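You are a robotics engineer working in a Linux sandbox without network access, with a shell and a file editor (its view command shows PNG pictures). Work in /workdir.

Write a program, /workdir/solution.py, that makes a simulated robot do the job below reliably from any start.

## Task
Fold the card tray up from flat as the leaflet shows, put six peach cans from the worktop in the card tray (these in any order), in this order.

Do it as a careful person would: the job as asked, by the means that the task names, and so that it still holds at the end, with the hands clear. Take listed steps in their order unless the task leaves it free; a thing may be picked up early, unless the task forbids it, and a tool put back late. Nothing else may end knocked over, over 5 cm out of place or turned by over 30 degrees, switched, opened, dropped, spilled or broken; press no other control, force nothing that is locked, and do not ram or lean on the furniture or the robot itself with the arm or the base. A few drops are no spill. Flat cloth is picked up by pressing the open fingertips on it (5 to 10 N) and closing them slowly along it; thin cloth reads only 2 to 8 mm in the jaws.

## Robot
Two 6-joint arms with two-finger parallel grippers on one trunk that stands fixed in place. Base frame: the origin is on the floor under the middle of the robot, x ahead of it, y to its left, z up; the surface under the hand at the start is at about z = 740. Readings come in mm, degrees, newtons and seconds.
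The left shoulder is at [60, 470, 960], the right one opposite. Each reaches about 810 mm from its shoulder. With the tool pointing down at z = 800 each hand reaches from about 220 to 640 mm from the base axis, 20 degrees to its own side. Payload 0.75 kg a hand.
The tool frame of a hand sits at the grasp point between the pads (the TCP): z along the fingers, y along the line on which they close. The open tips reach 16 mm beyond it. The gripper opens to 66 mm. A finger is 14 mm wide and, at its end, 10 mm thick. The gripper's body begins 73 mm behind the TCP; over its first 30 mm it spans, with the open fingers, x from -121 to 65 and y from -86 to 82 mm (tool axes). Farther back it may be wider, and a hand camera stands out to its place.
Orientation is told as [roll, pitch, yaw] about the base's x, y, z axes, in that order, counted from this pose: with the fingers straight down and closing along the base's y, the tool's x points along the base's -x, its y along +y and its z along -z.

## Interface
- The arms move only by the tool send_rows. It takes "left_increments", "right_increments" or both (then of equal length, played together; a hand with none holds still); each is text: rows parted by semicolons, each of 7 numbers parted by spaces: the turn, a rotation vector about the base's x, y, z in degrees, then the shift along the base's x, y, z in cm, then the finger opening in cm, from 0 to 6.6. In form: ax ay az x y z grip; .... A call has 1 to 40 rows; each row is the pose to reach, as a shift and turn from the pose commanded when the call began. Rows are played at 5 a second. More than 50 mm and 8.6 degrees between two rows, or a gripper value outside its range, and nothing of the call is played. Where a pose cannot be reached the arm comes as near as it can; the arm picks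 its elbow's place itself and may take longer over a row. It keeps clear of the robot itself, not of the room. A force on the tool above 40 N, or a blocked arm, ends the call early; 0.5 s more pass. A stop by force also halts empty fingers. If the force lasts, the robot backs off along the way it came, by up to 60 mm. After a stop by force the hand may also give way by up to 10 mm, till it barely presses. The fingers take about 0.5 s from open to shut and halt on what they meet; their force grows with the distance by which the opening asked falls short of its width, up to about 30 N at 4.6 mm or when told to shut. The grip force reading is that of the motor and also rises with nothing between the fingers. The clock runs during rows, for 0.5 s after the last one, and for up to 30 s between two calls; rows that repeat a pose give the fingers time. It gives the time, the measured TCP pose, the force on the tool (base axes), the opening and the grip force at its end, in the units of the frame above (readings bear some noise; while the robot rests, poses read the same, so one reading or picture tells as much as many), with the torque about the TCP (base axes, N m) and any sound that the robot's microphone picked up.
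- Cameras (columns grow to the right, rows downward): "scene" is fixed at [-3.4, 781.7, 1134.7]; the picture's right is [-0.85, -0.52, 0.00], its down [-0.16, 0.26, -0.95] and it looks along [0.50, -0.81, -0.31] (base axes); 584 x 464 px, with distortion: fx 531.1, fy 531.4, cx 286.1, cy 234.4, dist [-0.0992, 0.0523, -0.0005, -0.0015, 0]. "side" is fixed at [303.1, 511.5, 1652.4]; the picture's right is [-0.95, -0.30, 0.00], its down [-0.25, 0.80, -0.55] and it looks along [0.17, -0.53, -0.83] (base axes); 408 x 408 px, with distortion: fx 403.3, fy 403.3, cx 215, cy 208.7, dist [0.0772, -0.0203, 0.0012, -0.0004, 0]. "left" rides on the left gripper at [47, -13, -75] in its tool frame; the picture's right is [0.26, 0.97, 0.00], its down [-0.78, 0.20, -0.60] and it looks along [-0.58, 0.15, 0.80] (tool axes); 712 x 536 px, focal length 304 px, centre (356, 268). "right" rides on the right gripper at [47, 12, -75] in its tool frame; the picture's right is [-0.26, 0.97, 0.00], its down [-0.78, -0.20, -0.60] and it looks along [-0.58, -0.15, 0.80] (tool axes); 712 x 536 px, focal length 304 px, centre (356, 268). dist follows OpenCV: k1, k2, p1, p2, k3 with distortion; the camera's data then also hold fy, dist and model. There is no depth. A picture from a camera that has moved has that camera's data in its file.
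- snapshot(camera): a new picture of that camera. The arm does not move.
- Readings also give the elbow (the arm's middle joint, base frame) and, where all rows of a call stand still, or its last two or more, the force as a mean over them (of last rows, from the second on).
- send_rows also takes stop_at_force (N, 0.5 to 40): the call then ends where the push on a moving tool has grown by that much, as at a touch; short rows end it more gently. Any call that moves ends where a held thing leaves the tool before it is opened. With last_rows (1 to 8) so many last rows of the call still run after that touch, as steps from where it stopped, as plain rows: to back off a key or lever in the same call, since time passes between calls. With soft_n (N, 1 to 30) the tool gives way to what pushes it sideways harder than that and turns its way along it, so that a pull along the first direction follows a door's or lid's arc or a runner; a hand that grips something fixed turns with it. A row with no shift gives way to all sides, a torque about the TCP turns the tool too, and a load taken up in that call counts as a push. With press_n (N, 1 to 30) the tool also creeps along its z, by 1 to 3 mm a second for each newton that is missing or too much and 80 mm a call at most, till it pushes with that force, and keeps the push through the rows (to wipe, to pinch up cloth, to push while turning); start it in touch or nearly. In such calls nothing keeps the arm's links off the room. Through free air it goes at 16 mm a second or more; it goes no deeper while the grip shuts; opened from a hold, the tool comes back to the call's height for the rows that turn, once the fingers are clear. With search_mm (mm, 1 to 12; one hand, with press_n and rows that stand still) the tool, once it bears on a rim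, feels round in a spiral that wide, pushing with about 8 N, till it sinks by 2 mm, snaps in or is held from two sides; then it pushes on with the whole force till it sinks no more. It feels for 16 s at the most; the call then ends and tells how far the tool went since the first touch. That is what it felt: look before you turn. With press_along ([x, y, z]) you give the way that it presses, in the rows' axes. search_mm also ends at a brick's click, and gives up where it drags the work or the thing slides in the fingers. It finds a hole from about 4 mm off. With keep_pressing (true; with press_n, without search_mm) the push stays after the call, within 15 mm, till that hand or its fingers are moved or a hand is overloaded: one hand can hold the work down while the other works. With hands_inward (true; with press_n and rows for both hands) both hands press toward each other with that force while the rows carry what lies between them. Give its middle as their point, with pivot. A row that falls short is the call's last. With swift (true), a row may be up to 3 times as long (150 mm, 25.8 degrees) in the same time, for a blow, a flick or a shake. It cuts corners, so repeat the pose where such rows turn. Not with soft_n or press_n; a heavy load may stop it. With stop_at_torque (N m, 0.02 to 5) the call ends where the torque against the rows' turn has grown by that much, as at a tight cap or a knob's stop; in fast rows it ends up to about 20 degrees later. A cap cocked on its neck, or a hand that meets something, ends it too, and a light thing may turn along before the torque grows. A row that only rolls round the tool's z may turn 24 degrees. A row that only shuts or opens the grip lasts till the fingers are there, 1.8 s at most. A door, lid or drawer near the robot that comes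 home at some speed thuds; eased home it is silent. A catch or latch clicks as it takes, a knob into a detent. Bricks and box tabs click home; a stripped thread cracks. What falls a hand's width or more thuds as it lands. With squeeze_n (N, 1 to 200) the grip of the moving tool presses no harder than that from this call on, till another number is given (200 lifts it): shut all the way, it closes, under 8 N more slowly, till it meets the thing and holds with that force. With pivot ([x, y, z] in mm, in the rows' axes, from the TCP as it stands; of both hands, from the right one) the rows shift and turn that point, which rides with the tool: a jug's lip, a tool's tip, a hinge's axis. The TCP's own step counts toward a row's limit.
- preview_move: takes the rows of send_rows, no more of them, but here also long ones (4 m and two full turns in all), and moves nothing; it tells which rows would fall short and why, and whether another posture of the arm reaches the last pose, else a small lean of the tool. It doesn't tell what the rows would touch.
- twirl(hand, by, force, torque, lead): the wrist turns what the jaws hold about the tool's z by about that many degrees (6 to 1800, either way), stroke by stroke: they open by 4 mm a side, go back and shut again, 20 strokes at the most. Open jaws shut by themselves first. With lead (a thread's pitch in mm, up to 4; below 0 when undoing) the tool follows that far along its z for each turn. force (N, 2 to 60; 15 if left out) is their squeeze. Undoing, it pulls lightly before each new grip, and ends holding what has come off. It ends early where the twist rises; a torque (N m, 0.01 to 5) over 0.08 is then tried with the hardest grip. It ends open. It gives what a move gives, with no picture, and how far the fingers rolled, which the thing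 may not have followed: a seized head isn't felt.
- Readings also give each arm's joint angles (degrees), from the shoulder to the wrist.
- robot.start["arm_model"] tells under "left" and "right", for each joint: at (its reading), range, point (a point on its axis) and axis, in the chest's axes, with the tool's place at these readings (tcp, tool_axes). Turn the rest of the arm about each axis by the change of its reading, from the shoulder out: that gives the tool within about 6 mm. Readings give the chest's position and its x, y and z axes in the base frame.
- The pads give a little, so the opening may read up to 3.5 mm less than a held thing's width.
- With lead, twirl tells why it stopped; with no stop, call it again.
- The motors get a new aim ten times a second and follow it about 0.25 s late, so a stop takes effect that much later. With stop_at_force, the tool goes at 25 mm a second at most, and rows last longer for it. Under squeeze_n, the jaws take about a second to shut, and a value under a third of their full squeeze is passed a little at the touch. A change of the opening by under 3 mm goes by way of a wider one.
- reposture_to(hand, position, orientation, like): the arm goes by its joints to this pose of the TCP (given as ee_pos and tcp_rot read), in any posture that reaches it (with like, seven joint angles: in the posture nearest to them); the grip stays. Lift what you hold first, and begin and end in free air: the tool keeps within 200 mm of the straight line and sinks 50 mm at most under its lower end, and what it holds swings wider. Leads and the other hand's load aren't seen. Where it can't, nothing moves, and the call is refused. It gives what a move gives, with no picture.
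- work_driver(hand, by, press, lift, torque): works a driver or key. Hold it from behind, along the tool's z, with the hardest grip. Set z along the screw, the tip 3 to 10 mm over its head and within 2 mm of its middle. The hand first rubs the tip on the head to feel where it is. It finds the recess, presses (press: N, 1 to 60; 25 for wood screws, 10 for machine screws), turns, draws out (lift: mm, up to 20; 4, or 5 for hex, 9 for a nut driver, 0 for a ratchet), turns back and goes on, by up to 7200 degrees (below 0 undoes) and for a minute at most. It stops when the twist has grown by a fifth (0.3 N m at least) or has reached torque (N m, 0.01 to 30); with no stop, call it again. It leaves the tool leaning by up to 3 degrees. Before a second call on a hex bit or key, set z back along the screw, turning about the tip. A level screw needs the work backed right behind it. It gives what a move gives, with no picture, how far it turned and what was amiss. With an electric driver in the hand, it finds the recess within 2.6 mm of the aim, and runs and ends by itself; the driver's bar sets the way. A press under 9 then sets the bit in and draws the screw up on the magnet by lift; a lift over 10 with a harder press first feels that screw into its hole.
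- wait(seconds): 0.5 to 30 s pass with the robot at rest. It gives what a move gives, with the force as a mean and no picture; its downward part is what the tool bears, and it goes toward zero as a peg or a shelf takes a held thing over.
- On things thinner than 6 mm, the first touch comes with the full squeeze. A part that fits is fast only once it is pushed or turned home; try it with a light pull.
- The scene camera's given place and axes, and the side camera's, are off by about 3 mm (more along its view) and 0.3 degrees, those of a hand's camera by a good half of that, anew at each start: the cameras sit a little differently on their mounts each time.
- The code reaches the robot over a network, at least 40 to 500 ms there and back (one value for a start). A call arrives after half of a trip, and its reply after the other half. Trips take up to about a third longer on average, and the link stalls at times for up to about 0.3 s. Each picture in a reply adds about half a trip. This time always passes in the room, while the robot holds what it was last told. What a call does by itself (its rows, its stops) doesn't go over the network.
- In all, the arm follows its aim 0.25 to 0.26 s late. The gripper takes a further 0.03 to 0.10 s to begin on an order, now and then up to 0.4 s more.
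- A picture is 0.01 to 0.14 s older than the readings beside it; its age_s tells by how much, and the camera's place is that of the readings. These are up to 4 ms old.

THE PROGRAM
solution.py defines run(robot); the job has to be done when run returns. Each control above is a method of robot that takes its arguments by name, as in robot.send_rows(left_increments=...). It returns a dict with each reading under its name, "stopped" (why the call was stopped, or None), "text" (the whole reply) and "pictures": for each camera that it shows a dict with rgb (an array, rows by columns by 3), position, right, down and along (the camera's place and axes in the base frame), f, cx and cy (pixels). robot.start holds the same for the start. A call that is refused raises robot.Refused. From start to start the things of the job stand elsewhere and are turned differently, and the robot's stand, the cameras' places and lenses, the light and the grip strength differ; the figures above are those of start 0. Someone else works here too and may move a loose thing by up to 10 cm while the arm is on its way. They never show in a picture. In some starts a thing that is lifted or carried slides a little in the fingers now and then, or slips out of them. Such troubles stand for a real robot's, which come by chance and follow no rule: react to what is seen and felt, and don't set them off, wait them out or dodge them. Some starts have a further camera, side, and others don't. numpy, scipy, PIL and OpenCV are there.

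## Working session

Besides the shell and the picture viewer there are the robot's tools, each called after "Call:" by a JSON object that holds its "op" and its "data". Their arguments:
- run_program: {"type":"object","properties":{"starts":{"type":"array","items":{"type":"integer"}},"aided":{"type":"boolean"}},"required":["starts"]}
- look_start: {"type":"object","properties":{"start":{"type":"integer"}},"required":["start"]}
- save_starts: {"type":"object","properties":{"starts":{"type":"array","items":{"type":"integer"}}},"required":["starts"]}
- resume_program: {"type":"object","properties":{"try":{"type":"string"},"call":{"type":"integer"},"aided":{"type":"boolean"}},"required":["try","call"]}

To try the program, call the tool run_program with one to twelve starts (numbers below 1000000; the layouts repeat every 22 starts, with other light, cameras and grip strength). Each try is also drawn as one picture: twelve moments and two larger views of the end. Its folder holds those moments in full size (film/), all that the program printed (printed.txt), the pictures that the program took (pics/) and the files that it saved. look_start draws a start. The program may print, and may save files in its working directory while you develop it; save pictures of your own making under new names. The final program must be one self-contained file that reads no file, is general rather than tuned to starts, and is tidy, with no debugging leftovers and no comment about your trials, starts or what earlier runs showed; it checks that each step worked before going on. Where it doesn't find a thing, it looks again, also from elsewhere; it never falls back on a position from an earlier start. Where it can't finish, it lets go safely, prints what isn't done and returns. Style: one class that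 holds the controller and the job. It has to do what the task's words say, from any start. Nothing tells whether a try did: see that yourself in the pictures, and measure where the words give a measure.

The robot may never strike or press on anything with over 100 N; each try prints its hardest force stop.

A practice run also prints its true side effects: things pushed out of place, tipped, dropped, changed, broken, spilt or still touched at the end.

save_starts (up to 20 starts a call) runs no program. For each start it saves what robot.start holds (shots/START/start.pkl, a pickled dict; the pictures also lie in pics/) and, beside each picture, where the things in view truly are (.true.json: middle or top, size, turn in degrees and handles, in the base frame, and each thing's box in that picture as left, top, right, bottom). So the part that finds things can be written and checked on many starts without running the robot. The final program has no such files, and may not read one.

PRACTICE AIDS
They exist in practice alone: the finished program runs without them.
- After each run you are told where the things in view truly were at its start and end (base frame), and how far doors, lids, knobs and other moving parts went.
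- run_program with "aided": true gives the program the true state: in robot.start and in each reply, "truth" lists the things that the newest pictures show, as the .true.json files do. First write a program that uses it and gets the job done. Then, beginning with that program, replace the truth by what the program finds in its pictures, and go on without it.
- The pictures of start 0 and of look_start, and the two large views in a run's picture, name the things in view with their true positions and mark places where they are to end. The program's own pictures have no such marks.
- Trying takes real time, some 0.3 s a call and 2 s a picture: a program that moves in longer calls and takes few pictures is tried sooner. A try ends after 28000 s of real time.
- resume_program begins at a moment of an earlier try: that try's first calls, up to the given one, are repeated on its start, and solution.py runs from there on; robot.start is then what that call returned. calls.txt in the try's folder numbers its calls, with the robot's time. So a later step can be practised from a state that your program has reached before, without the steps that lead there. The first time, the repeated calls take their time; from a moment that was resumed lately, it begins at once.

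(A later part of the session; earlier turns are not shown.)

View /workdir/runs/075_start176/film.png

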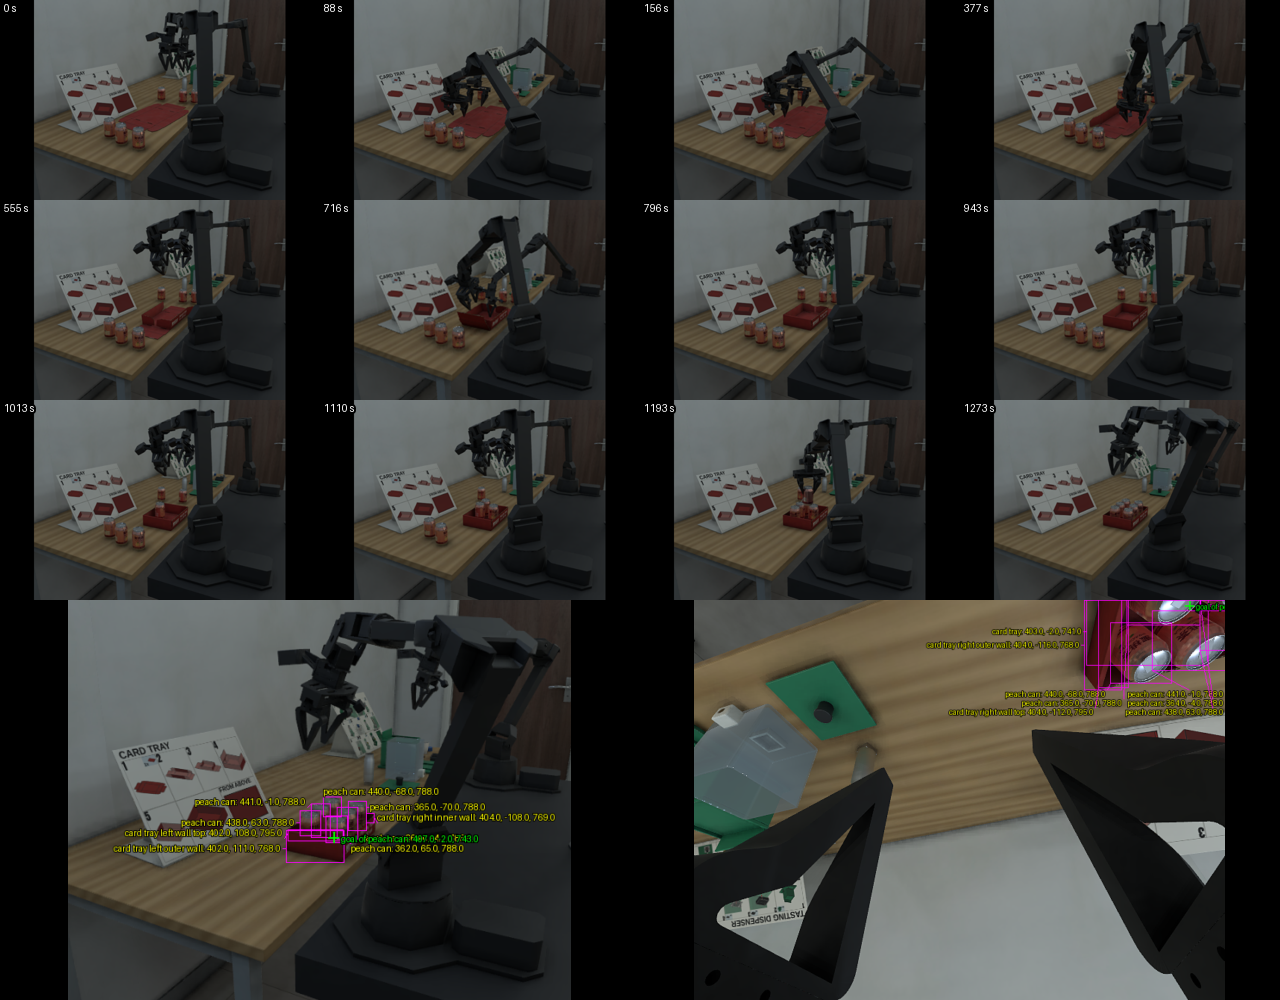

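Call:
{"op": "run_program", "data": {"starts": [183,184,185,186,187,188,189,190,191,192]}}

```text
start 183: the program ran to its end; ended at 1174 s after 528 calls; force stops 0; side effects: none; picture: runs/076_start183/film.png
truly, at the start (base frame, mm): card tray middle [496.0, 26.0, 741.0], turned -91.0 degrees; peach can middle [359.0, 276.0, 785.0], turned -133.0 degrees; card tray inside top [500.0, 25.0, 743.0], turned -91.0 degrees; peach can middle [641.0, 269.0, 785.0], turned -63.0 degrees; peach can middle [550.0, -295.0, 785.0], turned -149.0 degrees; peach can middle [459.0, 314.0, 785.0], turned -72.0 degrees; peach can middle [373.0, -352.0, 785.0], turned -105.0 degrees; peach can middle [456.0, -316.0, 785.0], turned -74.0 degrees; card tray left front ear middle [396.0, 171.0, 741.0], turned to 0.0 degrees (shut 90.0, open 0.0); card tray left outer wall middle [498.0, 166.0, 741.0], turned to 0.0 degrees (shut 90.0, open 0.0); card tray left wall top middle [498.0, 195.0, 741.0], turned to 0.0 degrees (shut 90.0, open 0.0); card tray left inner wall middle [498.0, 225.0, 741.0], turned to 0.0 degrees (shut 90.0, open 0.0); card tray front wall middle [393.0, 27.0, 741.0], turned to 0.0 degrees (shut 90.0, open 0.0); card tray right front ear middle [393.0, -118.0, 741.0], turned to 0.0 degrees (shut 90.0, open 0.0); card tray right inner wall middle [494.0, -174.0, 741.0], turned to 0.0 degrees (shut 90.0, open 0.0); card tray right wall top middle [494.0, -144.0, 741.0], turned to 0.0 degrees (shut 90.0, open 0.0)
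truly, at the end (base frame, mm): card tray middle [422.0, -20.0, 741.0], turned -90.0 degrees; peach can middle [461.0, -18.0, 788.0], turned 141.0 degrees; card tray inside top [426.0, -20.0, 743.0], turned -90.0 degrees; peach can middle [385.0, -16.0, 788.0], turned -59.0 degrees; peach can middle [459.0, 48.0, 788.0], turned 173.0 degrees; peach can middle [456.0, -85.0, 788.0], turned -39.0 degrees; peach can middle [385.0, -83.0, 788.0], turned -121.0 degrees; peach can middle [388.0, 48.0, 788.0], turned -92.0 degrees; card tray right wall top middle [421.0, -130.0, 795.0], turned to 88.3 degrees (shut 90.0, open 0.0); card tray left wall top middle [423.0, 91.0, 795.0], turned to 89.1 degrees (shut 90.0, open 0.0); card tray right front ear middle [379.0, -130.0, 767.0], turned to 89.6 degrees (shut 90.0, open 0.0); card tray left front ear middle [380.0, 91.0, 767.0], turned to 89.6 degrees (shut 90.0, open 0.0); card tray right outer wall middle [421.0, -133.0, 768.0], turned to 89.5 degrees (shut 90.0, open 0.0); card tray left outer wall middle [423.0, 94.0, 768.0], turned to 89.5 degrees (shut 90.0, open 0.0); card tray right inner wall middle [422.0, -126.0, 769.0], turned to 90.9 degrees (shut 90.0, open 0.0); card tray left inner wall middle [423.0, 87.0, 769.0], turned to 90.1 degrees (shut 90.0, open 0.0)
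truly, parts that move: card tray left front ear turns from 90 (shut) to 0 (open) degrees: 0 at the start, -29.2 to 147.1 on the way, 89.6 at the end; card tray left outer wall turns from 90 (shut) to 0 (open) degrees: 0 at the start, -0.2 to 90.5 on the way, 89.5 at the end; card tray left wall top turns from 90 (shut) to 0 (open) degrees: 0 at the start, 0 to 98.8 on the way, 89.1 at the end; card tray left inner wall turns from 90 (shut) to 0 (open) degrees: 0 at the start, 0 to 109.6 on the way, 90.1 at the end; card tray front wall turns from 90 (shut) to 0 (open) degrees: 0 at the start, 0 to 147.1 on the way, 89.2 at the end; card tray right front ear turns from 90 (shut) to 0 (open) degrees: 0 at the start, -29.2 to 150.2 on the way, 89.6 at the end; card tray right inner wall turns from 90 (shut) to 0 (open) degrees: 0 at the start, 0 to 109 on the way, 90.9 at the end; card tray right wall top turns from 90 (shut) to 0 (open) degrees: 0 at the start, 0 to 98.2 on the way, 88.3 at the end
Done: the tray is folded and locked, and the six cans stand in it.

start 184: the program ran to its end; ended at 1265 s after 529 calls; force stops 0; side effects: none; picture: runs/076_start184/film.png
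truly, at the start (base frame, mm): card tray middle [440.0, -47.0, 741.0], turned -87.0 degrees; peach can middle [460.0, 247.0, 785.0], turned -90.0 degrees; card tray inside top [444.0, -47.0, 743.0], turned -87.0 degrees; peach can middle [663.0, 231.0, 785.0], turned -5.0 degrees; peach can middle [379.0, 262.0, 785.0], turned -129.0 degrees; peach can middle [453.0, -357.0, 785.0], turned -70.0 degrees; peach can middle [367.0, -326.0, 785.0], turned -115.0 degrees; peach can middle [624.0, -339.0, 785.0], turned -106.0 degrees; card tray left front ear middle [332.0, 92.0, 741.0], turned to 0.0 degrees (shut 90.0, open 0.0); card tray left wall top middle [432.0, 123.0, 741.0], turned to 0.0 degrees (shut 90.0, open 0.0); card tray right front ear middle [346.0, -196.0, 741.0], turned to 0.0 degrees (shut 90.0, open 0.0); card tray left inner wall middle [430.0, 152.0, 741.0], turned to 0.0 degrees (shut 90.0, open 0.0); card tray left outer wall middle [433.0, 93.0, 741.0], turned to 0.0 degrees (shut 90.0, open 0.0); card tray front wall middle [337.0, -52.0, 741.0], turned to 0.0 degrees (shut 90.0, open 0.0); card tray right outer wall middle [447.0, -187.0, 741.0], turned to 0.0 degrees (shut 90.0, open 0.0); card tray right wall top middle [449.0, -217.0, 741.0], turned to 0.0 degrees (shut 90.0, open 0.0)
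truly, at the end (base frame, mm): card tray middle [400.0, -76.0, 741.0], turned -90.0 degrees; peach can middle [439.0, -76.0, 788.0], turned -92.0 degrees; card tray inside top [404.0, -76.0, 743.0], turned -90.0 degrees; peach can middle [361.0, -76.0, 788.0], turned 145.0 degrees; peach can middle [436.0, -144.0, 788.0], turned -30.0 degrees; peach can middle [436.0, -12.0, 788.0], turned -47.0 degrees; peach can middle [362.0, -144.0, 788.0], turned -71.0 degrees; peach can middle [361.0, -11.0, 788.0], turned -41.0 degrees; card tray left wall top middle [400.0, 34.0, 795.0], turned to 89.0 degrees (shut 90.0, open 0.0); card tray right wall top middle [400.0, -186.0, 795.0], turned to 88.3 degrees (shut 90.0, open 0.0); card tray left front ear middle [357.0, 34.0, 767.0], turned to 89.6 degrees (shut 90.0, open 0.0); card tray right front ear middle [358.0, -186.0, 767.0], turned to 89.6 degrees (shut 90.0, open 0.0); card tray left outer wall middle [400.0, 37.0, 768.0], turned to 89.4 degrees (shut 90.0, open 0.0); card tray right outer wall middle [400.0, -190.0, 768.0], turned to 89.5 degrees (shut 90.0, open 0.0); card tray left inner wall middle [400.0, 30.0, 769.0], turned to 90.2 degrees (shut 90.0, open 0.0); card tray right inner wall middle [400.0, -182.0, 769.0], turned to 90.9 degrees (shut 90.0, open 0.0)
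truly, parts that move: card tray left front ear turns from 90 (shut) to 0 (open) degrees: 0 at the start, -36.3 to 147.7 on the way, 89.6 at the end; card tray left wall top turns from 90 (shut) to 0 (open) degrees: 0 at the start, 0 to 98.9 on the way, 89 at the end; card tray right front ear turns from 90 (shut) to 0 (open) degrees: 0 at the start, -36.3 to 147.5 on the way, 89.6 at the end; card tray left inner wall turns from 90 (shut) to 0 (open) degrees: 0 at the start, -0.1 to 110 on the way, 90.2 at the end; card tray left outer wall turns from 90 (shut) to 0 (open) degrees: 0 at the start, -0.2 to 90.5 on the way, 89.4 at the end; card tray front wall turns from 90 (shut) to 0 (open) degrees: 0 at the start, 0 to 148.6 on the way, 89.4 at the end; card tray right outer wall turns from 90 (shut) to 0 (open) degrees: 0 at the start, -0.2 to 91.1 on the way, 89.5 at the end; card tray right wall top turns from 90 (shut) to 0 (open) degrees: 0 at the start, 0 to 97.9 on the way, 88.3 at the end
Done: the tray is folded and locked, and the six cans stand in it.

start 185: the program ran to its end; ended at 1219 s after 510 calls; force stops 0; side effects: none; picture: runs/076_start185/film.png
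truly, at the start (base frame, mm): card tray middle [405.0, -49.0, 741.0], turned -80.0 degrees; peach can middle [563.0, 243.0, 785.0], turned -9.0 degrees; card tray inside top [409.0, -48.0, 743.0], turned -80.0 degrees; peach can middle [401.0, -318.0, 785.0], turned -46.0 degrees; peach can middle [326.0, 300.0, 785.0], turned -140.0 degrees; peach can middle [573.0, -323.0, 785.0], turned -133.0 degrees; peach can middle [415.0, 282.0, 785.0], turned -85.0 degrees; peach can middle [303.0, -346.0, 785.0], turned -117.0 degrees; card tray right front ear middle [330.0, -209.0, 741.0], turned to 0.0 degrees (shut 90.0, open 0.0); card tray left wall top middle [375.0, 118.0, 741.0], turned to 0.0 degrees (shut 90.0, open 0.0); card tray left inner wall middle [370.0, 147.0, 741.0], turned to 0.0 degrees (shut 90.0, open 0.0); card tray left outer wall middle [380.0, 89.0, 741.0], turned to 0.0 degrees (shut 90.0, open 0.0); card tray front wall middle [304.0, -67.0, 741.0], turned to 0.0 degrees (shut 90.0, open 0.0); card tray left front ear middle [279.0, 75.0, 741.0], turned to 0.0 degrees (shut 90.0, open 0.0); card tray right outer wall middle [430.0, -187.0, 741.0], turned to 0.0 degrees (shut 90.0, open 0.0); card tray right wall top middle [435.0, -216.0, 741.0], turned to 0.0 degrees (shut 90.0, open 0.0)
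truly, at the end (base frame, mm): card tray middle [402.0, 22.0, 741.0], turned -89.0 degrees; peach can middle [440.0, 22.0, 788.0], turned -23.0 degrees; card tray inside top [406.0, 22.0, 743.0], turned -89.0 degrees; peach can middle [363.0, 20.0, 788.0], turned -156.0 degrees; peach can middle [440.0, -41.0, 788.0], turned -13.0 degrees; peach can middle [437.0, 87.0, 788.0], turned -112.0 degrees; peach can middle [362.0, 87.0, 788.0], turned -32.0 degrees; peach can middle [365.0, -44.0, 788.0], turned -92.0 degrees; card tray left wall top middle [400.0, 132.0, 795.0], turned to 88.0 degrees (shut 90.0, open 0.0); card tray right wall top middle [403.0, -88.0, 795.0], turned to 89.0 degrees (shut 90.0, open 0.0); card tray left front ear middle [358.0, 131.0, 766.0], turned to 89.6 degrees (shut 90.0, open 0.0); card tray right front ear middle [362.0, -89.0, 766.0], turned to 89.6 degrees (shut 90.0, open 0.0); card tray left outer wall middle [400.0, 135.0, 768.0], turned to 89.5 degrees (shut 90.0, open 0.0); card tray left inner wall middle [400.0, 128.0, 769.0], turned to 91.3 degrees (shut 90.0, open 0.0); card tray right outer wall middle [403.0, -92.0, 768.0], turned to 89.5 degrees (shut 90.0, open 0.0); card tray right inner wall middle [403.0, -85.0, 769.0], turned to 90.2 degrees (shut 90.0, open 0.0)
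truly, parts that move: card tray right front ear turns from 90 (shut) to 0 (open) degrees: 0 at the start, -43 to 150.2 on the way, 89.6 at the end; card tray left wall top turns from 90 (shut) to 0 (open) degrees: 0 at the start, 0 to 98.2 on the way, 88 at the end; card tray left inner wall turns from 90 (shut) to 0 (open) degrees: 0 at the start, 0 to 109.7 on the way, 91.3 at the end; card tray left outer wall turns from 90 (shut) to 0 (open) degrees: 0 at the start, -0.2 to 90.7 on the way, 89.5 at the end; card tray front wall turns from 90 (shut) to 0 (open) degrees: 0 at the start, 0 to 150.3 on the way, 90.7 at the end; card tray left front ear turns from 90 (shut) to 0 (open) degrees: 0 at the start, -43 to 148.7 on the way, 89.6 at the end; card tray right outer wall turns from 90 (shut) to 0 (open) degrees: 0 at the start, -0.2 to 90.5 on the way, 89.5 at the end; card tray right wall top turns from 90 (shut) to 0 (open) degrees: 0 at the start, 0 to 98.6 on the way, 89 at the end
Done: the tray is folded and locked, and the six cans stand in it.

start 186: the program ran to its end; ended at 1192 s after 523 calls; force stops 0; side effects: none; picture: runs/076_start186/film.png
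truly, at the start (base frame, mm): card tray middle [394.0, -21.0, 741.0], turned 85.0 degrees; peach can middle [267.0, 265.0, 785.0], turned -140.0 degrees; card tray inside top [390.0, -21.0, 743.0], turned 85.0 degrees; peach can middle [254.0, -384.0, 785.0], turned -120.0 degrees; peach can middle [468.0, 232.0, 785.0], turned -36.0 degrees; peach can middle [307.0, -300.0, 785.0], turned -98.0 degrees; peach can middle [476.0, -369.0, 785.0], turned -109.0 degrees; peach can middle [366.0, 241.0, 785.0], turned -85.0 degrees; card tray left wall top middle [379.0, -191.0, 741.0], turned to 0.0 degrees (shut 90.0, open 0.0); card tray left outer wall middle [382.0, -161.0, 741.0], turned to 0.0 degrees (shut 90.0, open 0.0); card tray left inner wall middle [377.0, -220.0, 741.0], turned to 0.0 degrees (shut 90.0, open 0.0); card tray left back ear middle [280.0, -156.0, 741.0], turned to 0.0 degrees (shut 90.0, open 0.0); card tray left front ear middle [483.0, -174.0, 741.0], turned to 0.0 degrees (shut 90.0, open 0.0); card tray back wall middle [291.0, -13.0, 741.0], turned to 0.0 degrees (shut 90.0, open 0.0); card tray front wall middle [497.0, -30.0, 741.0], turned to 0.0 degrees (shut 90.0, open 0.0); card tray right back ear middle [305.0, 131.0, 741.0], turned to 0.0 degrees (shut 90.0, open 0.0)
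truly, at the end (base frame, mm): card tray middle [391.0, -100.0, 741.0], turned 94.0 degrees; peach can middle [428.0, -93.0, 788.0], turned -91.0 degrees; card tray inside top [387.0, -100.0, 743.0], turned 94.0 degrees; peach can middle [353.0, -103.0, 788.0], turned -42.0 degrees; peach can middle [433.0, -160.0, 788.0], turned -71.0 degrees; peach can middle [424.0, -30.0, 788.0], turned 177.0 degrees; peach can middle [349.0, -38.0, 788.0], turned -110.0 degrees; peach can middle [358.0, -169.0, 788.0], turned -70.0 degrees; card tray left wall top middle [399.0, -210.0, 795.0], turned to 88.2 degrees (shut 90.0, open 0.0); card tray left back ear middle [357.0, -213.0, 767.0], turned to 89.6 degrees (shut 90.0, open 0.0); card tray right wall top middle [383.0, 10.0, 795.0], turned to 88.7 degrees (shut 90.0, open 0.0); ice tube middle [423.0, -620.0, 799.0], turned -75.0 degrees; card tray left outer wall middle [399.0, -213.0, 768.0], turned to 89.5 degrees (shut 90.0, open 0.0); tank lid middle [303.0, -624.0, 760.0], turned -90.0 degrees; card tray left inner wall middle [399.0, -206.0, 769.0], turned to 91.0 degrees (shut 90.0, open 0.0); card tray right back ear middle [341.0, 7.0, 767.0], turned to 89.6 degrees (shut 90.0, open 0.0)
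truly, parts that move: card tray left wall top turns from 90 (shut) to 0 (open) degrees: 0 at the start, 0 to 98 on the way, 88.2 at the end; card tray left outer wall turns from 90 (shut) to 0 (open) degrees: 0 at the start, -0.2 to 90.5 on the way, 89.5 at the end; card tray left inner wall turns from 90 (shut) to 0 (open) degrees: 0 at the start, -0.1 to 110 on the way, 91 at the end; card tray left back ear turns from 90 (shut) to 0 (open) degrees: 0 at the start, -34.6 to 150.2 on the way, 89.6 at the end; card tray left front ear turns from 90 (shut) to 0 (open) degrees: 0 at the start, -47.3 to 150.9 on the way, 89.6 at the end; card tray back wall turns from 90 (shut) to 0 (open) degrees: 0 at the start, 0 to 148.3 on the way, 89.4 at the end; card tray front wall turns from 90 (shut) to 0 (open) degrees: 0 at the start, 0 to 151.5 on the way, 86.9 at the end; card tray right back ear turns from 90 (shut) to 0 (open) degrees: 0 at the start, -34.6 to 147.4 on the way, 89.6 at the end
Done: the tray is folded and locked, and the six cans stand in it.

start 187: the program ran to its end; ended at 1279 s after 519 calls; force stops 0; side effects: none; picture: runs/076_start187/film.png
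truly, at the start (base frame, mm): card tray middle [497.0, -76.0, 741.0], turned -60.0 degrees; peach can middle [597.0, -377.0, 785.0], turned -137.0 degrees; card tray inside top [501.0, -74.0, 743.0], turned -60.0 degrees; peach can middle [355.0, 253.0, 785.0], turned -133.0 degrees; peach can middle [445.0, 241.0, 785.0], turned -98.0 degrees; peach can middle [664.0, 193.0, 785.0], turned -32.0 degrees; peach can middle [369.0, -304.0, 785.0], turned -119.0 degrees; peach can middle [457.0, -345.0, 785.0], turned -63.0 degrees; card tray left inner wall middle [399.0, 98.0, 741.0], turned to 0.0 degrees (shut 90.0, open 0.0); card tray left wall top middle [413.0, 72.0, 741.0], turned to 0.0 degrees (shut 90.0, open 0.0); card tray left front ear middle [337.0, -1.0, 741.0], turned to 0.0 degrees (shut 90.0, open 0.0); card tray left outer wall middle [428.0, 46.0, 741.0], turned to 0.0 degrees (shut 90.0, open 0.0); card tray left back ear middle [514.0, 100.0, 741.0], turned to 0.0 degrees (shut 90.0, open 0.0); card tray front wall middle [408.0, -127.0, 741.0], turned to 0.0 degrees (shut 90.0, open 0.0); card tray right front ear middle [480.0, -251.0, 741.0], turned to 0.0 degrees (shut 90.0, open 0.0); card tray right outer wall middle [566.0, -197.0, 741.0], turned to 0.0 degrees (shut 90.0, open 0.0)
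truly, at the end (base frame, mm): card tray middle [402.0, -93.0, 741.0], turned -86.0 degrees; peach can middle [440.0, -91.0, 788.0], turned 149.0 degrees; card tray inside top [406.0, -92.0, 743.0], turned -86.0 degrees; peach can middle [365.0, -95.0, 788.0], turned -103.0 degrees; peach can middle [434.0, -27.0, 788.0], turned -47.0 degrees; peach can middle [443.0, -157.0, 788.0], turned -20.0 degrees; peach can middle [369.0, -163.0, 788.0], turned -94.0 degrees; peach can middle [360.0, -32.0, 788.0], turned -52.0 degrees; card tray right wall top middle [410.0, -203.0, 795.0], turned to 89.4 degrees (shut 90.0, open 0.0); card tray left wall top middle [393.0, 17.0, 795.0], turned to 88.8 degrees (shut 90.0, open 0.0); card tray right front ear middle [368.0, -206.0, 767.0], turned to 89.6 degrees (shut 90.0, open 0.0); card tray left front ear middle [351.0, 14.0, 767.0], turned to 89.6 degrees (shut 90.0, open 0.0); card tray right outer wall middle [410.0, -206.0, 768.0], turned to 89.5 degrees (shut 90.0, open 0.0); card tray left outer wall middle [393.0, 21.0, 768.0], turned to 89.5 degrees (shut 90.0, open 0.0); card tray right inner wall middle [410.0, -199.0, 768.0], turned to 89.8 degrees (shut 90.0, open 0.0); card tray left inner wall middle [394.0, 13.0, 769.0], turned to 90.5 degrees (shut 90.0, open 0.0)
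truly, parts that move: card tray left inner wall turns from 90 (shut) to 0 (open) degrees: 0 at the start, 0 to 109.4 on the way, 90.5 at the end; card tray left wall top turns from 90 (shut) to 0 (open) degrees: 0 at the start, 0 to 99.2 on the way, 88.8 at the end; card tray left front ear turns from 90 (shut) to 0 (open) degrees: 0 at the start, -41.5 to 146.6 on the way, 89.6 at the end; card tray left outer wall turns from 90 (shut) to 0 (open) degrees: 0 at the start, -0.2 to 90.5 on the way, 89.5 at the end; card tray left back ear turns from 90 (shut) to 0 (open) degrees: 0 at the start, -13.2 to 147.7 on the way, 89.6 at the end; card tray front wall turns from 90 (shut) to 0 (open) degrees: 0 at the start, 0 to 149.9 on the way, 89.4 at the end; card tray right front ear turns from 90 (shut) to 0 (open) degrees: 0 at the start, -41.5 to 148.7 on the way, 89.6 at the end; card tray right outer wall turns from 90 (shut) to 0 (open) degrees: 0 at the start, -0.1 to 90.5 on the way, 89.5 at the end
Done: the tray is folded and locked, and the six cans stand in it.

start 188: the program ran to its end; ended at 1222 s after 531 calls; force stops 0; side effects: none; picture: runs/076_start188/film.png
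truly, at the start (base frame, mm): card tray middle [477.0, -9.0, 741.0], turned 107.0 degrees; peach can middle [683.0, 315.0, 785.0], turned -39.0 degrees; card tray inside top [473.0, -10.0, 743.0], turned 107.0 degrees; peach can middle [418.0, 288.0, 785.0], turned -147.0 degrees; peach can middle [421.0, -342.0, 785.0], turned -134.0 degrees; peach can middle [653.0, -303.0, 785.0], turned -148.0 degrees; peach can middle [508.0, 271.0, 785.0], turned -84.0 degrees; peach can middle [510.0, -297.0, 785.0], turned -67.0 degrees; card tray left back ear middle [422.0, -176.0, 741.0], turned to 0.0 degrees (shut 90.0, open 0.0); card tray left wall top middle [527.0, -171.0, 741.0], turned to 0.0 degrees (shut 90.0, open 0.0); card tray right back ear middle [338.0, 99.0, 741.0], turned to 0.0 degrees (shut 90.0, open 0.0); card tray left outer wall middle [518.0, -142.0, 741.0], turned to 0.0 degrees (shut 90.0, open 0.0); card tray left inner wall middle [536.0, -199.0, 741.0], turned to 0.0 degrees (shut 90.0, open 0.0); card tray back wall middle [379.0, -39.0, 741.0], turned to 0.0 degrees (shut 90.0, open 0.0); card tray right inner wall middle [419.0, 182.0, 741.0], turned to 0.0 degrees (shut 90.0, open 0.0); card tray right wall top middle [427.0, 154.0, 741.0], turned to 0.0 degrees (shut 90.0, open 0.0)
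truly, at the end (base frame, mm): card tray middle [437.0, -62.0, 741.0], turned 94.0 degrees; peach can middle [475.0, -57.0, 788.0], turned 117.0 degrees; card tray inside top [433.0, -62.0, 743.0], turned 94.0 degrees; peach can middle [400.0, -63.0, 788.0], turned -102.0 degrees; peach can middle [470.0, 6.0, 788.0], turned -52.0 degrees; peach can middle [478.0, -124.0, 788.0], turned -28.0 degrees; peach can middle [403.0, -130.0, 788.0], turned -111.0 degrees; peach can middle [394.0, 1.0, 788.0], turned -77.0 degrees; card tray right wall top middle [428.0, 48.0, 795.0], turned to 88.7 degrees (shut 90.0, open 0.0); card tray left wall top middle [445.0, -172.0, 795.0], turned to 89.4 degrees (shut 90.0, open 0.0); card tray left back ear middle [403.0, -175.0, 767.0], turned to 89.6 degrees (shut 90.0, open 0.0); card tray right back ear middle [386.0, 45.0, 767.0], turned to 89.6 degrees (shut 90.0, open 0.0); card tray right outer wall middle [428.0, 52.0, 768.0], turned to 89.5 degrees (shut 90.0, open 0.0); card tray right inner wall middle [428.0, 44.0, 769.0], turned to 90.5 degrees (shut 90.0, open 0.0); card tray left outer wall middle [446.0, -175.0, 768.0], turned to 89.5 degrees (shut 90.0, open 0.0); tank lid middle [453.0, -574.0, 760.0], turned -90.0 degrees
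truly, parts that move: card tray left back ear turns from 90 (shut) to 0 (open) degrees: 0 at the start, -37.1 to 148.2 on the way, 89.6 at the end; card tray left wall top turns from 90 (shut) to 0 (open) degrees: 0 at the start, 0 to 98.6 on the way, 89.4 at the end; card tray right back ear turns from 90 (shut) to 0 (open) degrees: 0 at the start, -37.1 to 146.8 on the way, 89.6 at the end; card tray left outer wall turns from 90 (shut) to 0 (open) degrees: 0 at the start, -0.2 to 90.5 on the way, 89.5 at the end; card tray left inner wall turns from 90 (shut) to 0 (open) degrees: 0 at the start, 0 to 110 on the way, 89.8 at the end; card tray back wall turns from 90 (shut) to 0 (open) degrees: 0 at the start, 0 to 148.8 on the way, 89.9 at the end; card tray right inner wall turns from 90 (shut) to 0 (open) degrees: 0 at the start, -0.1 to 110.3 on the way, 90.5 at the end; card tray right wall top turns from 90 (shut) to 0 (open) degrees: 0 at the start, 0 to 98.7 on the way, 88.7 at the end
Done: the tray is folded and locked, and the six cans stand in it.

start 189: the program ran to its end; ended at 1216 s after 509 calls; force stops 0; side effects: none; picture: runs/076_start189/film.png
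truly, at the start (base frame, mm): card tray middle [440.0, -53.0, 741.0], turned -108.0 degrees; peach can middle [329.0, 338.0, 785.0], turned -143.0 degrees; card tray inside top [444.0, -54.0, 743.0], turned -108.0 degrees; peach can middle [410.0, 297.0, 785.0], turned -90.0 degrees; peach can middle [408.0, -346.0, 785.0], turned -60.0 degrees; peach can middle [306.0, -328.0, 785.0], turned -115.0 degrees; peach can middle [568.0, 239.0, 785.0], turned -45.0 degrees; peach can middle [508.0, -344.0, 785.0], turned -132.0 degrees; card tray left front ear middle [389.0, 116.0, 741.0], turned to 0.0 degrees (shut 90.0, open 0.0); card tray front wall middle [342.0, -20.0, 741.0], turned to 0.0 degrees (shut 90.0, open 0.0); card tray left outer wall middle [484.0, 80.0, 741.0], turned to 0.0 degrees (shut 90.0, open 0.0); card tray left wall top middle [493.0, 109.0, 741.0], turned to 0.0 degrees (shut 90.0, open 0.0); card tray right front ear middle [298.0, -158.0, 741.0], turned to 0.0 degrees (shut 90.0, open 0.0); card tray left inner wall middle [502.0, 137.0, 741.0], turned to 0.0 degrees (shut 90.0, open 0.0); card tray right outer wall middle [396.0, -186.0, 741.0], turned to 0.0 degrees (shut 90.0, open 0.0); card tray right wall top middle [387.0, -214.0, 741.0], turned to 0.0 degrees (shut 90.0, open 0.0)
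truly, at the end (base frame, mm): card tray middle [393.0, -6.0, 741.0], turned -89.0 degrees; peach can middle [432.0, -4.0, 788.0], turned -97.0 degrees; card tray inside top [397.0, -6.0, 743.0], turned -89.0 degrees; peach can middle [356.0, -10.0, 788.0], turned -156.0 degrees; peach can middle [431.0, -70.0, 788.0], turned 56.0 degrees; peach can middle [430.0, 58.0, 788.0], turned -119.0 degrees; peach can middle [357.0, -71.0, 788.0], turned -92.0 degrees; peach can middle [356.0, 59.0, 788.0], turned -68.0 degrees; card tray left wall top middle [391.0, 104.0, 795.0], turned to 89.2 degrees (shut 90.0, open 0.0); card tray right wall top middle [395.0, -117.0, 795.0], turned to 89.0 degrees (shut 90.0, open 0.0); card tray left front ear middle [349.0, 103.0, 767.0], turned to 89.6 degrees (shut 90.0, open 0.0); card tray right front ear middle [352.0, -117.0, 767.0], turned to 89.6 degrees (shut 90.0, open 0.0); card tray left outer wall middle [391.0, 107.0, 768.0], turned to 89.5 degrees (shut 90.0, open 0.0); card tray right outer wall middle [395.0, -120.0, 768.0], turned to 89.5 degrees (shut 90.0, open 0.0); card tray left inner wall middle [391.0, 100.0, 769.0], turned to 90.0 degrees (shut 90.0, open 0.0); card tray right inner wall middle [394.0, -113.0, 769.0], turned to 90.2 degrees (shut 90.0, open 0.0)
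truly, parts that move: card tray left front ear turns from 90 (shut) to 0 (open) degrees: 0 at the start, -28.7 to 146.5 on the way, 89.6 at the end; card tray front wall turns from 90 (shut) to 0 (open) degrees: 0 at the start, 0 to 147 on the way, 89.9 at the end; card tray left outer wall turns from 90 (shut) to 0 (open) degrees: 0 at the start, -0.2 to 90.5 on the way, 89.5 at the end; card tray left wall top turns from 90 (shut) to 0 (open) degrees: 0 at the start, 0 to 97.9 on the way, 89.2 at the end; card tray right front ear turns from 90 (shut) to 0 (open) degrees: 0 at the start, -28.7 to 149.7 on the way, 89.6 at the end; card tray left inner wall turns from 90 (shut) to 0 (open) degrees: 0 at the start, 0 to 109.3 on the way, 90 at the end; card tray right outer wall turns from 90 (shut) to 0 (open) degrees: 0 at the start, -0.1 to 90.5 on the way, 89.5 at the end; card tray right wall top turns from 90 (shut) to 0 (open) degrees: 0 at the start, 0 to 98.8 on the way, 89 at the end
Done: the tray is folded and locked, and the six cans stand in it.

start 190: the program ran to its end; ended at 1233 s after 501 calls; force stops 0; side effects: none; picture: runs/076_start190/film.png
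truly, at the start (base frame, mm): card tray middle [407.0, 50.0, 741.0], turned 86.0 degrees; peach can middle [609.0, 233.0, 785.0], turned -50.0 degrees; card tray inside top [403.0, 50.0, 743.0], turned 86.0 degrees; peach can middle [502.0, -295.0, 785.0], turned -132.0 degrees; peach can middle [319.0, -343.0, 785.0], turned -137.0 degrees; peach can middle [303.0, 275.0, 785.0], turned -138.0 degrees; peach can middle [403.0, 326.0, 785.0], turned -110.0 degrees; peach can middle [407.0, -306.0, 785.0], turned -93.0 degrees; card tray right back ear middle [315.0, 200.0, 741.0], turned to 0.0 degrees (shut 90.0, open 0.0); card tray back wall middle [304.0, 56.0, 741.0], turned to 0.0 degrees (shut 90.0, open 0.0); card tray right outer wall middle [416.0, 189.0, 741.0], turned to 0.0 degrees (shut 90.0, open 0.0); card tray right wall top middle [418.0, 219.0, 741.0], turned to 0.0 degrees (shut 90.0, open 0.0); card tray left back ear middle [297.0, -88.0, 741.0], turned to 0.0 degrees (shut 90.0, open 0.0); card tray left inner wall middle [395.0, -149.0, 741.0], turned to 0.0 degrees (shut 90.0, open 0.0); card tray left wall top middle [397.0, -120.0, 741.0], turned to 0.0 degrees (shut 90.0, open 0.0); card tray right inner wall middle [420.0, 249.0, 741.0], turned to 0.0 degrees (shut 90.0, open 0.0)
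truly, at the end (base frame, mm): card tray middle [405.0, 40.0, 741.0], turned 91.0 degrees; peach can middle [443.0, 40.0, 788.0], turned -147.0 degrees; card tray inside top [401.0, 40.0, 743.0], turned 91.0 degrees; peach can middle [371.0, 40.0, 788.0], turned -114.0 degrees; peach can middle [437.0, 110.0, 788.0], turned 137.0 degrees; peach can middle [444.0, -26.0, 788.0], turned 19.0 degrees; peach can middle [369.0, -27.0, 788.0], turned -105.0 degrees; peach can middle [367.0, 107.0, 788.0], turned -74.0 degrees; card tray left wall top middle [407.0, -70.0, 795.0], turned to 89.0 degrees (shut 90.0, open 0.0); card tray right wall top middle [404.0, 150.0, 795.0], turned to 88.7 degrees (shut 90.0, open 0.0); card tray left back ear middle [365.0, -71.0, 767.0], turned to 89.6 degrees (shut 90.0, open 0.0); card tray right back ear middle [361.0, 150.0, 767.0], turned to 89.6 degrees (shut 90.0, open 0.0); card tray left outer wall middle [407.0, -73.0, 768.0], turned to 89.5 degrees (shut 90.0, open 0.0); card tray right outer wall middle [403.0, 154.0, 768.0], turned to 89.5 degrees (shut 90.0, open 0.0); card tray left inner wall middle [407.0, -66.0, 769.0], turned to 90.3 degrees (shut 90.0, open 0.0); card tray right inner wall middle [404.0, 146.0, 769.0], turned to 90.5 degrees (shut 90.0, open 0.0)
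truly, parts that move: card tray right back ear turns from 90 (shut) to 0 (open) degrees: 0 at the start, -34.1 to 145.8 on the way, 89.6 at the end; card tray back wall turns from 90 (shut) to 0 (open) degrees: 0 at the start, 0 to 148.1 on the way, 90 at the end; card tray right outer wall turns from 90 (shut) to 0 (open) degrees: 0 at the start, -0.1 to 90.5 on the way, 89.5 at the end; card tray right wall top turns from 90 (shut) to 0 (open) degrees: 0 at the start, 0 to 97.9 on the way, 88.7 at the end; card tray left back ear turns from 90 (shut) to 0 (open) degrees: 0 at the start, -34.1 to 148.3 on the way, 89.6 at the end; card tray left inner wall turns from 90 (shut) to 0 (open) degrees: 0 at the start, -0.1 to 109.9 on the way, 90.3 at the end; card tray left wall top turns from 90 (shut) to 0 (open) degrees: 0 at the start, 0 to 99.6 on the way, 89 at the end; card tray right inner wall turns from 90 (shut) to 0 (open) degrees: 0 at the start, 0 to 109.2 on the way, 90.5 at the end
Done: the tray is folded and locked, and the six cans stand in it.

start 191: the program ran to its end; ended at 1236 s after 490 calls; force stops 0; side effects: none; picture: runs/076_start191/film.png
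truly, at the start (base frame, mm): card tray middle [426.0, -37.0, 741.0], turned -82.0 degrees; peach can middle [399.0, -359.0, 785.0], turned -63.0 degrees; card tray inside top [430.0, -37.0, 743.0], turned -82.0 degrees; peach can middle [310.0, -382.0, 785.0], turned -109.0 degrees; peach can middle [540.0, -335.0, 785.0], turned -132.0 degrees; peach can middle [402.0, 271.0, 785.0], turned -69.0 degrees; peach can middle [314.0, 264.0, 785.0], turned -133.0 degrees; peach can middle [579.0, 271.0, 785.0], turned -44.0 degrees; card tray left front ear middle [306.0, 92.0, 741.0], turned to 0.0 degrees (shut 90.0, open 0.0); card tray left outer wall middle [408.0, 102.0, 741.0], turned to 0.0 degrees (shut 90.0, open 0.0); card tray left wall top middle [404.0, 131.0, 741.0], turned to 0.0 degrees (shut 90.0, open 0.0); card tray right front ear middle [344.0, -194.0, 741.0], turned to 0.0 degrees (shut 90.0, open 0.0); card tray left inner wall middle [400.0, 160.0, 741.0], turned to 0.0 degrees (shut 90.0, open 0.0); card tray right outer wall middle [445.0, -176.0, 741.0], turned to 0.0 degrees (shut 90.0, open 0.0); card tray right wall top middle [449.0, -206.0, 741.0], turned to 0.0 degrees (shut 90.0, open 0.0); card tray right inner wall middle [452.0, -235.0, 741.0], turned to 0.0 degrees (shut 90.0, open 0.0)
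truly, at the end (base frame, mm): card tray middle [391.0, -75.0, 741.0], turned -90.0 degrees; peach can middle [429.0, -74.0, 788.0], turned -80.0 degrees; card tray inside top [395.0, -75.0, 743.0], turned -90.0 degrees; peach can middle [354.0, -72.0, 788.0], turned 137.0 degrees; peach can middle [428.0, -141.0, 788.0], turned -25.0 degrees; peach can middle [429.0, -5.0, 788.0], turned -174.0 degrees; peach can middle [353.0, -141.0, 788.0], turned -98.0 degrees; peach can middle [354.0, -9.0, 788.0], turned -79.0 degrees; card tray right wall top middle [391.0, -185.0, 795.0], turned to 87.8 degrees (shut 90.0, open 0.0); card tray left wall top middle [391.0, 35.0, 795.0], turned to 87.5 degrees (shut 90.0, open 0.0); card tray left front ear middle [349.0, 35.0, 767.0], turned to 89.6 degrees (shut 90.0, open 0.0); card tray right outer wall middle [391.0, -189.0, 768.0], turned to 89.5 degrees (shut 90.0, open 0.0); card tray left outer wall middle [391.0, 39.0, 768.0], turned to 89.5 degrees (shut 90.0, open 0.0); card tray right inner wall middle [391.0, -181.0, 769.0], turned to 91.4 degrees (shut 90.0, open 0.0); card tray left inner wall middle [391.0, 31.0, 769.0], turned to 91.7 degrees (shut 90.0, open 0.0); tank lid middle [353.0, -624.0, 760.0], turned -90.0 degrees
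truly, parts that move: card tray left front ear turns from 90 (shut) to 0 (open) degrees: 0 at the start, -37.2 to 147.9 on the way, 89.6 at the end; card tray left outer wall turns from 90 (shut) to 0 (open) degrees: 0 at the start, -0.1 to 90.5 on the way, 89.5 at the end; card tray left wall top turns from 90 (shut) to 0 (open) degrees: 0 at the start, 0 to 98.7 on the way, 87.5 at the end; card tray right front ear turns from 90 (shut) to 0 (open) degrees: 0 at the start, -37.2 to 151.5 on the way, 89.6 at the end; card tray left inner wall turns from 90 (shut) to 0 (open) degrees: 0 at the start, -0.1 to 109.7 on the way, 91.7 at the end; card tray right outer wall turns from 90 (shut) to 0 (open) degrees: 0 at the start, -0.2 to 91 on the way, 89.5 at the end; card tray right wall top turns from 90 (shut) to 0 (open) degrees: 0 at the start, 0 to 98.2 on the way, 87.8 at the end; card tray right inner wall turns from 90 (shut) to 0 (open) degrees: 0 at the start, -0.1 to 110.5 on the way, 91.4 at the end
Done: the tray is folded and locked, and the six cans stand in it.

start 192: the program ran to its end; ended at 1311 s after 510 calls; force stops 0; side effects: none; picture: runs/076_start192/film.png
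truly, at the start (base frame, mm): card tray middle [438.0, 41.0, 741.0], turned -132.0 degrees; peach can middle [272.0, 355.0, 785.0], turned -134.0 degrees; card tray inside top [441.0, 38.0, 743.0], turned -132.0 degrees; peach can middle [371.0, 298.0, 785.0], turned -67.0 degrees; peach can middle [267.0, -338.0, 785.0], turned -95.0 degrees; peach can middle [280.0, 269.0, 785.0], turned -87.0 degrees; peach can middle [342.0, -311.0, 785.0], turned -82.0 degrees; peach can middle [459.0, -322.0, 785.0], turned -113.0 degrees; card tray right back ear middle [418.0, -135.0, 741.0], turned to 0.0 degrees (shut 90.0, open 0.0); card tray right wall top middle [325.0, -86.0, 741.0], turned to 0.0 degrees (shut 90.0, open 0.0); card tray right inner wall middle [305.0, -108.0, 741.0], turned to 0.0 degrees (shut 90.0, open 0.0); card tray right outer wall middle [345.0, -64.0, 741.0], turned to 0.0 degrees (shut 90.0, open 0.0); card tray front wall middle [361.0, 110.0, 741.0], turned to 0.0 degrees (shut 90.0, open 0.0); card tray back wall middle [515.0, -28.0, 741.0], turned to 0.0 degrees (shut 90.0, open 0.0); card tray right front ear middle [266.0, 1.0, 741.0], turned to 0.0 degrees (shut 90.0, open 0.0); card tray left front ear middle [458.0, 216.0, 741.0], turned to 0.0 degrees (shut 90.0, open 0.0)
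truly, at the end (base frame, mm): card tray middle [437.0, 13.0, 741.0], turned -90.0 degrees; peach can middle [476.0, 12.0, 788.0], turned -20.0 degrees; card tray inside top [441.0, 13.0, 743.0], turned -90.0 degrees; peach can middle [402.0, 11.0, 788.0], turned -154.0 degrees; peach can middle [476.0, 77.0, 788.0], turned -101.0 degrees; peach can middle [476.0, -50.0, 788.0], turned -134.0 degrees; peach can middle [401.0, 77.0, 788.0], turned -86.0 degrees; peach can middle [399.0, -53.0, 788.0], turned -85.0 degrees; card tray left wall top middle [437.0, 123.0, 795.0], turned to 89.0 degrees (shut 90.0, open 0.0); card tray right wall top middle [437.0, -97.0, 795.0], turned to 89.0 degrees (shut 90.0, open 0.0); card tray left front ear middle [395.0, 123.0, 767.0], turned to 89.6 degrees (shut 90.0, open 0.0); card tray right front ear middle [395.0, -97.0, 767.0], turned to 89.6 degrees (shut 90.0, open 0.0); card tray left outer wall middle [437.0, 127.0, 768.0], turned to 89.4 degrees (shut 90.0, open 0.0); ice tube middle [423.0, -570.0, 799.0], turned -75.0 degrees; card tray right outer wall middle [437.0, -100.0, 768.0], turned to 89.4 degrees (shut 90.0, open 0.0); card tray left inner wall middle [437.0, 120.0, 769.0], turned to 90.2 degrees (shut 90.0, open 0.0)
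truly, parts that move: card tray right back ear turns from 90 (shut) to 0 (open) degrees: 0 at the start, -11.6 to 149.9 on the way, 89.6 at the end; card tray right wall top turns from 90 (shut) to 0 (open) degrees: 0 at the start, 0 to 97.9 on the way, 89 at the end; card tray right inner wall turns from 90 (shut) to 0 (open) degrees: 0 at the start, -0.1 to 110 on the way, 90.2 at the end; card tray right outer wall turns from 90 (shut) to 0 (open) degrees: 0 at the start, -0.2 to 90.5 on the way, 89.4 at the end; card tray front wall turns from 90 (shut) to 0 (open) degrees: 0 at the start, 0 to 149.4 on the way, 89.1 at the end; card tray back wall turns from 90 (shut) to 0 (open) degrees: 0 at the start, 0 to 145.3 on the way, 86.1 at the end; card tray right front ear turns from 90 (shut) to 0 (open) degrees: 0 at the start, -39.3 to 147.3 on the way, 89.6 at the end; card tray left front ear turns from 90 (shut) to 0 (open) degrees: 0 at the start, -39.3 to 145.8 on the way, 89.6 at the end
Done: the tray is folded and locked, and the six cans stand in it.
```

```bash
cd /workdir && python3 - <<'E'
import glob
for d in sorted(glob.glob('runs/075*')+glob.glob('runs/076*')):
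    L=[l.split() for l in open(d+'/calls.txt')]; t=[float(l[1]) for l in L]
    R=[i for i,l in enumerate(L) if l[3]=='reposture_to' and i>1 and L[i-1][3]!='reposture_to']
    print(d[-3:], 'recoveries', len(R))
    for i in R:
        p=any(l[3].startswith('prev') for l in L[:i])
        print('    call',i+1,'t',t[i],'PACK'*p,' '.join(f"{L[j][3][:2]}{t[j]-t[j-1]:.1f}" for j in range(i-14,i)))
E
cat tools/pm.py; sed -n 495,540p runs/075_start181/calls.txt; ls runs/075_start181/pics | tail -70 | tr '\n' ' '
```

```text
171 recoveries 0
172 recoveries 0
173 recoveries 1
    call 367 t 909.6 PACK sn0.1 sn0.4 se2.3 sn0.1 sn0.4 pr0.9 pr0.3 pr0.2 pr0.2 pr0.3 se3.0 sn0.1 se1.7 se1.4
174 recoveries 0
175 recoveries 1
    call 363 t 1016.4 PACK sn0.6 se2.5 sn0.3 sn0.6 pr1.1 pr0.4 pr0.5 pr0.4 pr0.4 pr0.4 se3.1 sn0.3 se1.9 se1.6
176 recoveries 2
    call 128 t 359.4  sn0.6 se9.8 sn0.3 sn0.6 sn0.7 se5.4 se2.9 se3.0 wa10.8 se2.1 wa10.8 se1.1 se3.1 se3.0
    call 147 t 420.5  sn0.7 se10.2 sn0.3 sn0.5 sn0.7 se5.8 se2.8 se2.9 wa10.8 se1.6 wa10.8 se1.0 se3.0 se3.0
177 recoveries 1
    call 263 t 856.7  sn0.8 sn1.0 se7.3 sn0.5 sn0.8 sn0.9 se5.3 se2.2 se3.8 se2.4 se1.8 se1.2 se3.0 se3.2
178 recoveries 0
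179 recoveries 1
    call 39 t 73.8  sn0.6 se5.5 sn0.2 sn0.5 sn0.6 se4.4 se5.6 se3.1 se3.6 sn0.3 sn0.4 sn0.6 se4.2 se2.2
180 recoveries 0
181 recoveries 2
    call 510 t 1162.5 PACK se2.4 sn0.2 sn0.4 pr0.9 se4.5 sn0.1 se1.3 sn0.1 se1.6 se2.0 se1.7 se2.1 se1.5 se1.4
    call 534 t 1200.4 PACK sn0.1 sn0.5 pr1.0 se4.5 sn0.2 se1.3 sn0.2 se1.5 se2.1 se1.6 se2.1 se4.6 se1.4 se1.5
182 recoveries 0
183 recoveries 1
    call 362 t 944.4 PACK sn0.1 sn0.4 se2.3 sn0.1 sn0.5 pr1.4 pr0.3 pr0.3 pr0.4 pr0.4 se2.8 sn0.4 se1.6 se1.4
184 recoveries 1
    call 489 t 1199.0 PACK sn0.3 sn0.5 sn0.5 se5.4 sn0.2 sn0.5 se2.5 sn0.2 sn0.6 pr1.1 se5.1 sn0.2 se1.9 se1.5
185 recoveries 0
186 recoveries 1
    call 357 t 956.6 PACK sn0.1 sn0.4 se2.5 sn0.1 sn0.4 pr1.5 pr0.2 pr0.3 pr0.4 pr0.4 se2.7 sn0.1 se1.7 se1.5
187 recoveries 0
188 recoveries 0
189 recoveries 0
190 recoveries 0
191 recoveries 0
192 recoveries 0
import sys,glob,cv2,numpy as np
d=sorted(glob.glob(f'/workdir/runs/{sys.argv[1]}*'))[-1]; cols,w=int(sys.argv[2]),int(sys.argv[3]); ims=[]
for n in sys.argv[4:]:
    f=glob.glob(f'{d}/pics/{int(n):03d}_*.png')[0]; im=cv2.resize((255*(cv2.imread(f)/255.)**.7).astype(np.uint8),(w,w*3//4),interpolation=cv2.INTER_AREA)
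    cv2.putText(im,f.split('/')[-1],(4,14),0,.5,(0,255,255),1); ims.append(im)
while len(ims)%cols: ims.append(ims[0]*0)
cv2.imwrite('/workdir/v/a.png',np.vstack([np.hstack(ims[i:i+cols]) for i in range(0,len(ims),cols)]))
495 1141.4 s snapshot
496 1143.8 s send_rows
497 1144.0 s snapshot
498 1144.4 s snapshot
499 1145.3 s preview_move
500 1149.8 s send_rows
501 1149.9 s snapshot
502 1151.2 s send_rows
503 1151.3 s snapshot
504 1152.9 s send_rows
505 1154.9 s send_rows
506 1156.6 s send_rows
507 1158.7 s send_rows
508 1160.2 s send_rows
509 1161.6 s send_rows
510 1162.5 s reposture_to
511 1163.4 s reposture_to
512 1167.1 s send_rows
513 1167.2 s snapshot
514 1167.6 s snapshot
515 1168.1 s snapshot
516 1173.8 s send_rows
517 1174.0 s snapshot
518 1174.5 s snapshot
519 1176.9 s send_rows
520 1177.0 s snapshot
521 1177.5 s snapshot
522 1178.5 s preview_move
523 1183.0 s send_rows
524 1183.2 s snapshot
525 1184.5 s send_rows
526 1184.7 s snapshot
527 1186.2 s send_rows
528 1188.3 s send_rows
529 1189.9 s send_rows
530 1192.0 s send_rows
531 1196.6 s send_rows
532 1198.0 s send_rows
533 1199.5 s send_rows
534 1200.4 s reposture_to
535 1201.3 s reposture_to
536 1204.7 s send_rows
537 1204.8 s snapshot
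538 1205.2 s snapshot
539 1205.6 s snapshot
540 1211.3 s send_rows
525_left.json 525_left.png 526_right.json 526_right.png 529_right.json 529_right.png 531_right.json 531_right.png 541_scene.json 541_scene.png 542_left.json 542_left.png 543_right.json 543_right.png 545_left.json 545_left.png 546_right.json 546_right.png 548_left.json 548_left.png 549_right.json 549_right.png 552_right.json 552_right.png 554_right.json 554_right.png 565_scene.json 565_scene.png 566_left.json 566_left.png 567_right.json 567_right.png 569_left.json 569_left.png 570_right.json 570_right.png 572_left.json 572_left.png 573_right.json 573_right.png 575_left.json 575_left.png 576_right.json 576_right.png 578_left.json 578_left.png 579_right.json 579_right.png 582_right.json 582_right.png 584_right.json 584_right.png 590_scene.json 590_scene.png 591_left.json 591_left.png 600_scene.json 600_scene.png 601_left.json 601_left.png 602_right.json 602_right.png 604_left.json 604_left.png 605_right.json 605_right.png 607_left.json 607_left.png 608_right.json 608_right.png 
```

```bash
cd /workdir && python3 tools/pm.py 075_start181 4 400 526 529 531 541 549 552 554 565 567 579 582 584 && cp v/a.png v/b181.png; for r in 075_start173 075_start175 076_start183 076_start184 076_start186; do echo $r; ls runs/$r/pics | grep png | tr '\n' ' ' | sed 's/.png//g' | tr ' ' '\n' | awk -F_ '$1>350 && $1<420 || $1>490 && $1<540' | tr '\n' ' '; echo; done
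```

```text
075_start173
352_left 353_right 361_right 363_right 369_scene 370_left 379_scene 380_left 381_right 383_left 384_right 386_left 387_right 394_left 400_scene 401_left 402_right 404_left 405_right 407_left 408_right 415_left 417_left 496_scene 497_left 498_right 500_left 501_right 503_left 504_right 508_right 510_right 516_scene 517_left 526_scene 527_left 528_right 530_left 531_right 533_left 534_right 537_left 539_left 
075_start175
351_right 367_scene 368_left 369_right 371_scene 372_left 376_scene 377_left 378_right 380_left 381_right 383_left 384_right 392_left 398_scene 399_left 400_right 402_left 403_right 405_left 406_right 414_right 416_right 497_scene 498_left 499_right 501_left 502_right 504_left 505_right 510_right 512_right 518_scene 519_left 528_scene 529_left 530_right 532_left 533_right 535_left 536_right 
076_start183
357_left 359_left 365_scene 366_right 375_scene 376_left 377_right 379_left 380_right 382_left 383_right 390_right 396_scene 397_left 398_right 400_left 401_right 403_left 404_right 411_right 413_right 419_scene 492_scene 493_left 494_right 496_left 497_right 499_left 500_right 504_right 506_right 512_scene 513_left 522_scene 523_left 524_right 526_left 527_right 529_left 530_right 533_left 535_left 
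076_start184
351_right 353_left 354_right 362_right 364_right 370_scene 371_left 380_scene 381_left 382_right 384_left 385_right 387_left 388_right 395_left 397_left 403_scene 404_right 413_scene 414_left 415_right 417_left 418_right 496_scene 497_left 506_scene 507_left 508_right 510_left 511_right 513_left 514_right 517_left 523_scene 524_left 525_right 527_left 528_right 530_left 531_right 534_left 536_left 
076_start186
353_right 355_right 361_scene 362_left 371_scene 372_left 373_right 375_left 376_right 378_left 379_right 386_left 392_scene 393_left 394_right 396_left 397_right 399_left 400_right 407_left 409_left 415_scene 416_right 492_left 493_right 495_left 496_right 500_left 502_left 508_scene 509_right 518_scene 519_left 520_right 522_left 523_right 525_left 526_right 529_right 531_right 537_scene 538_left 
```

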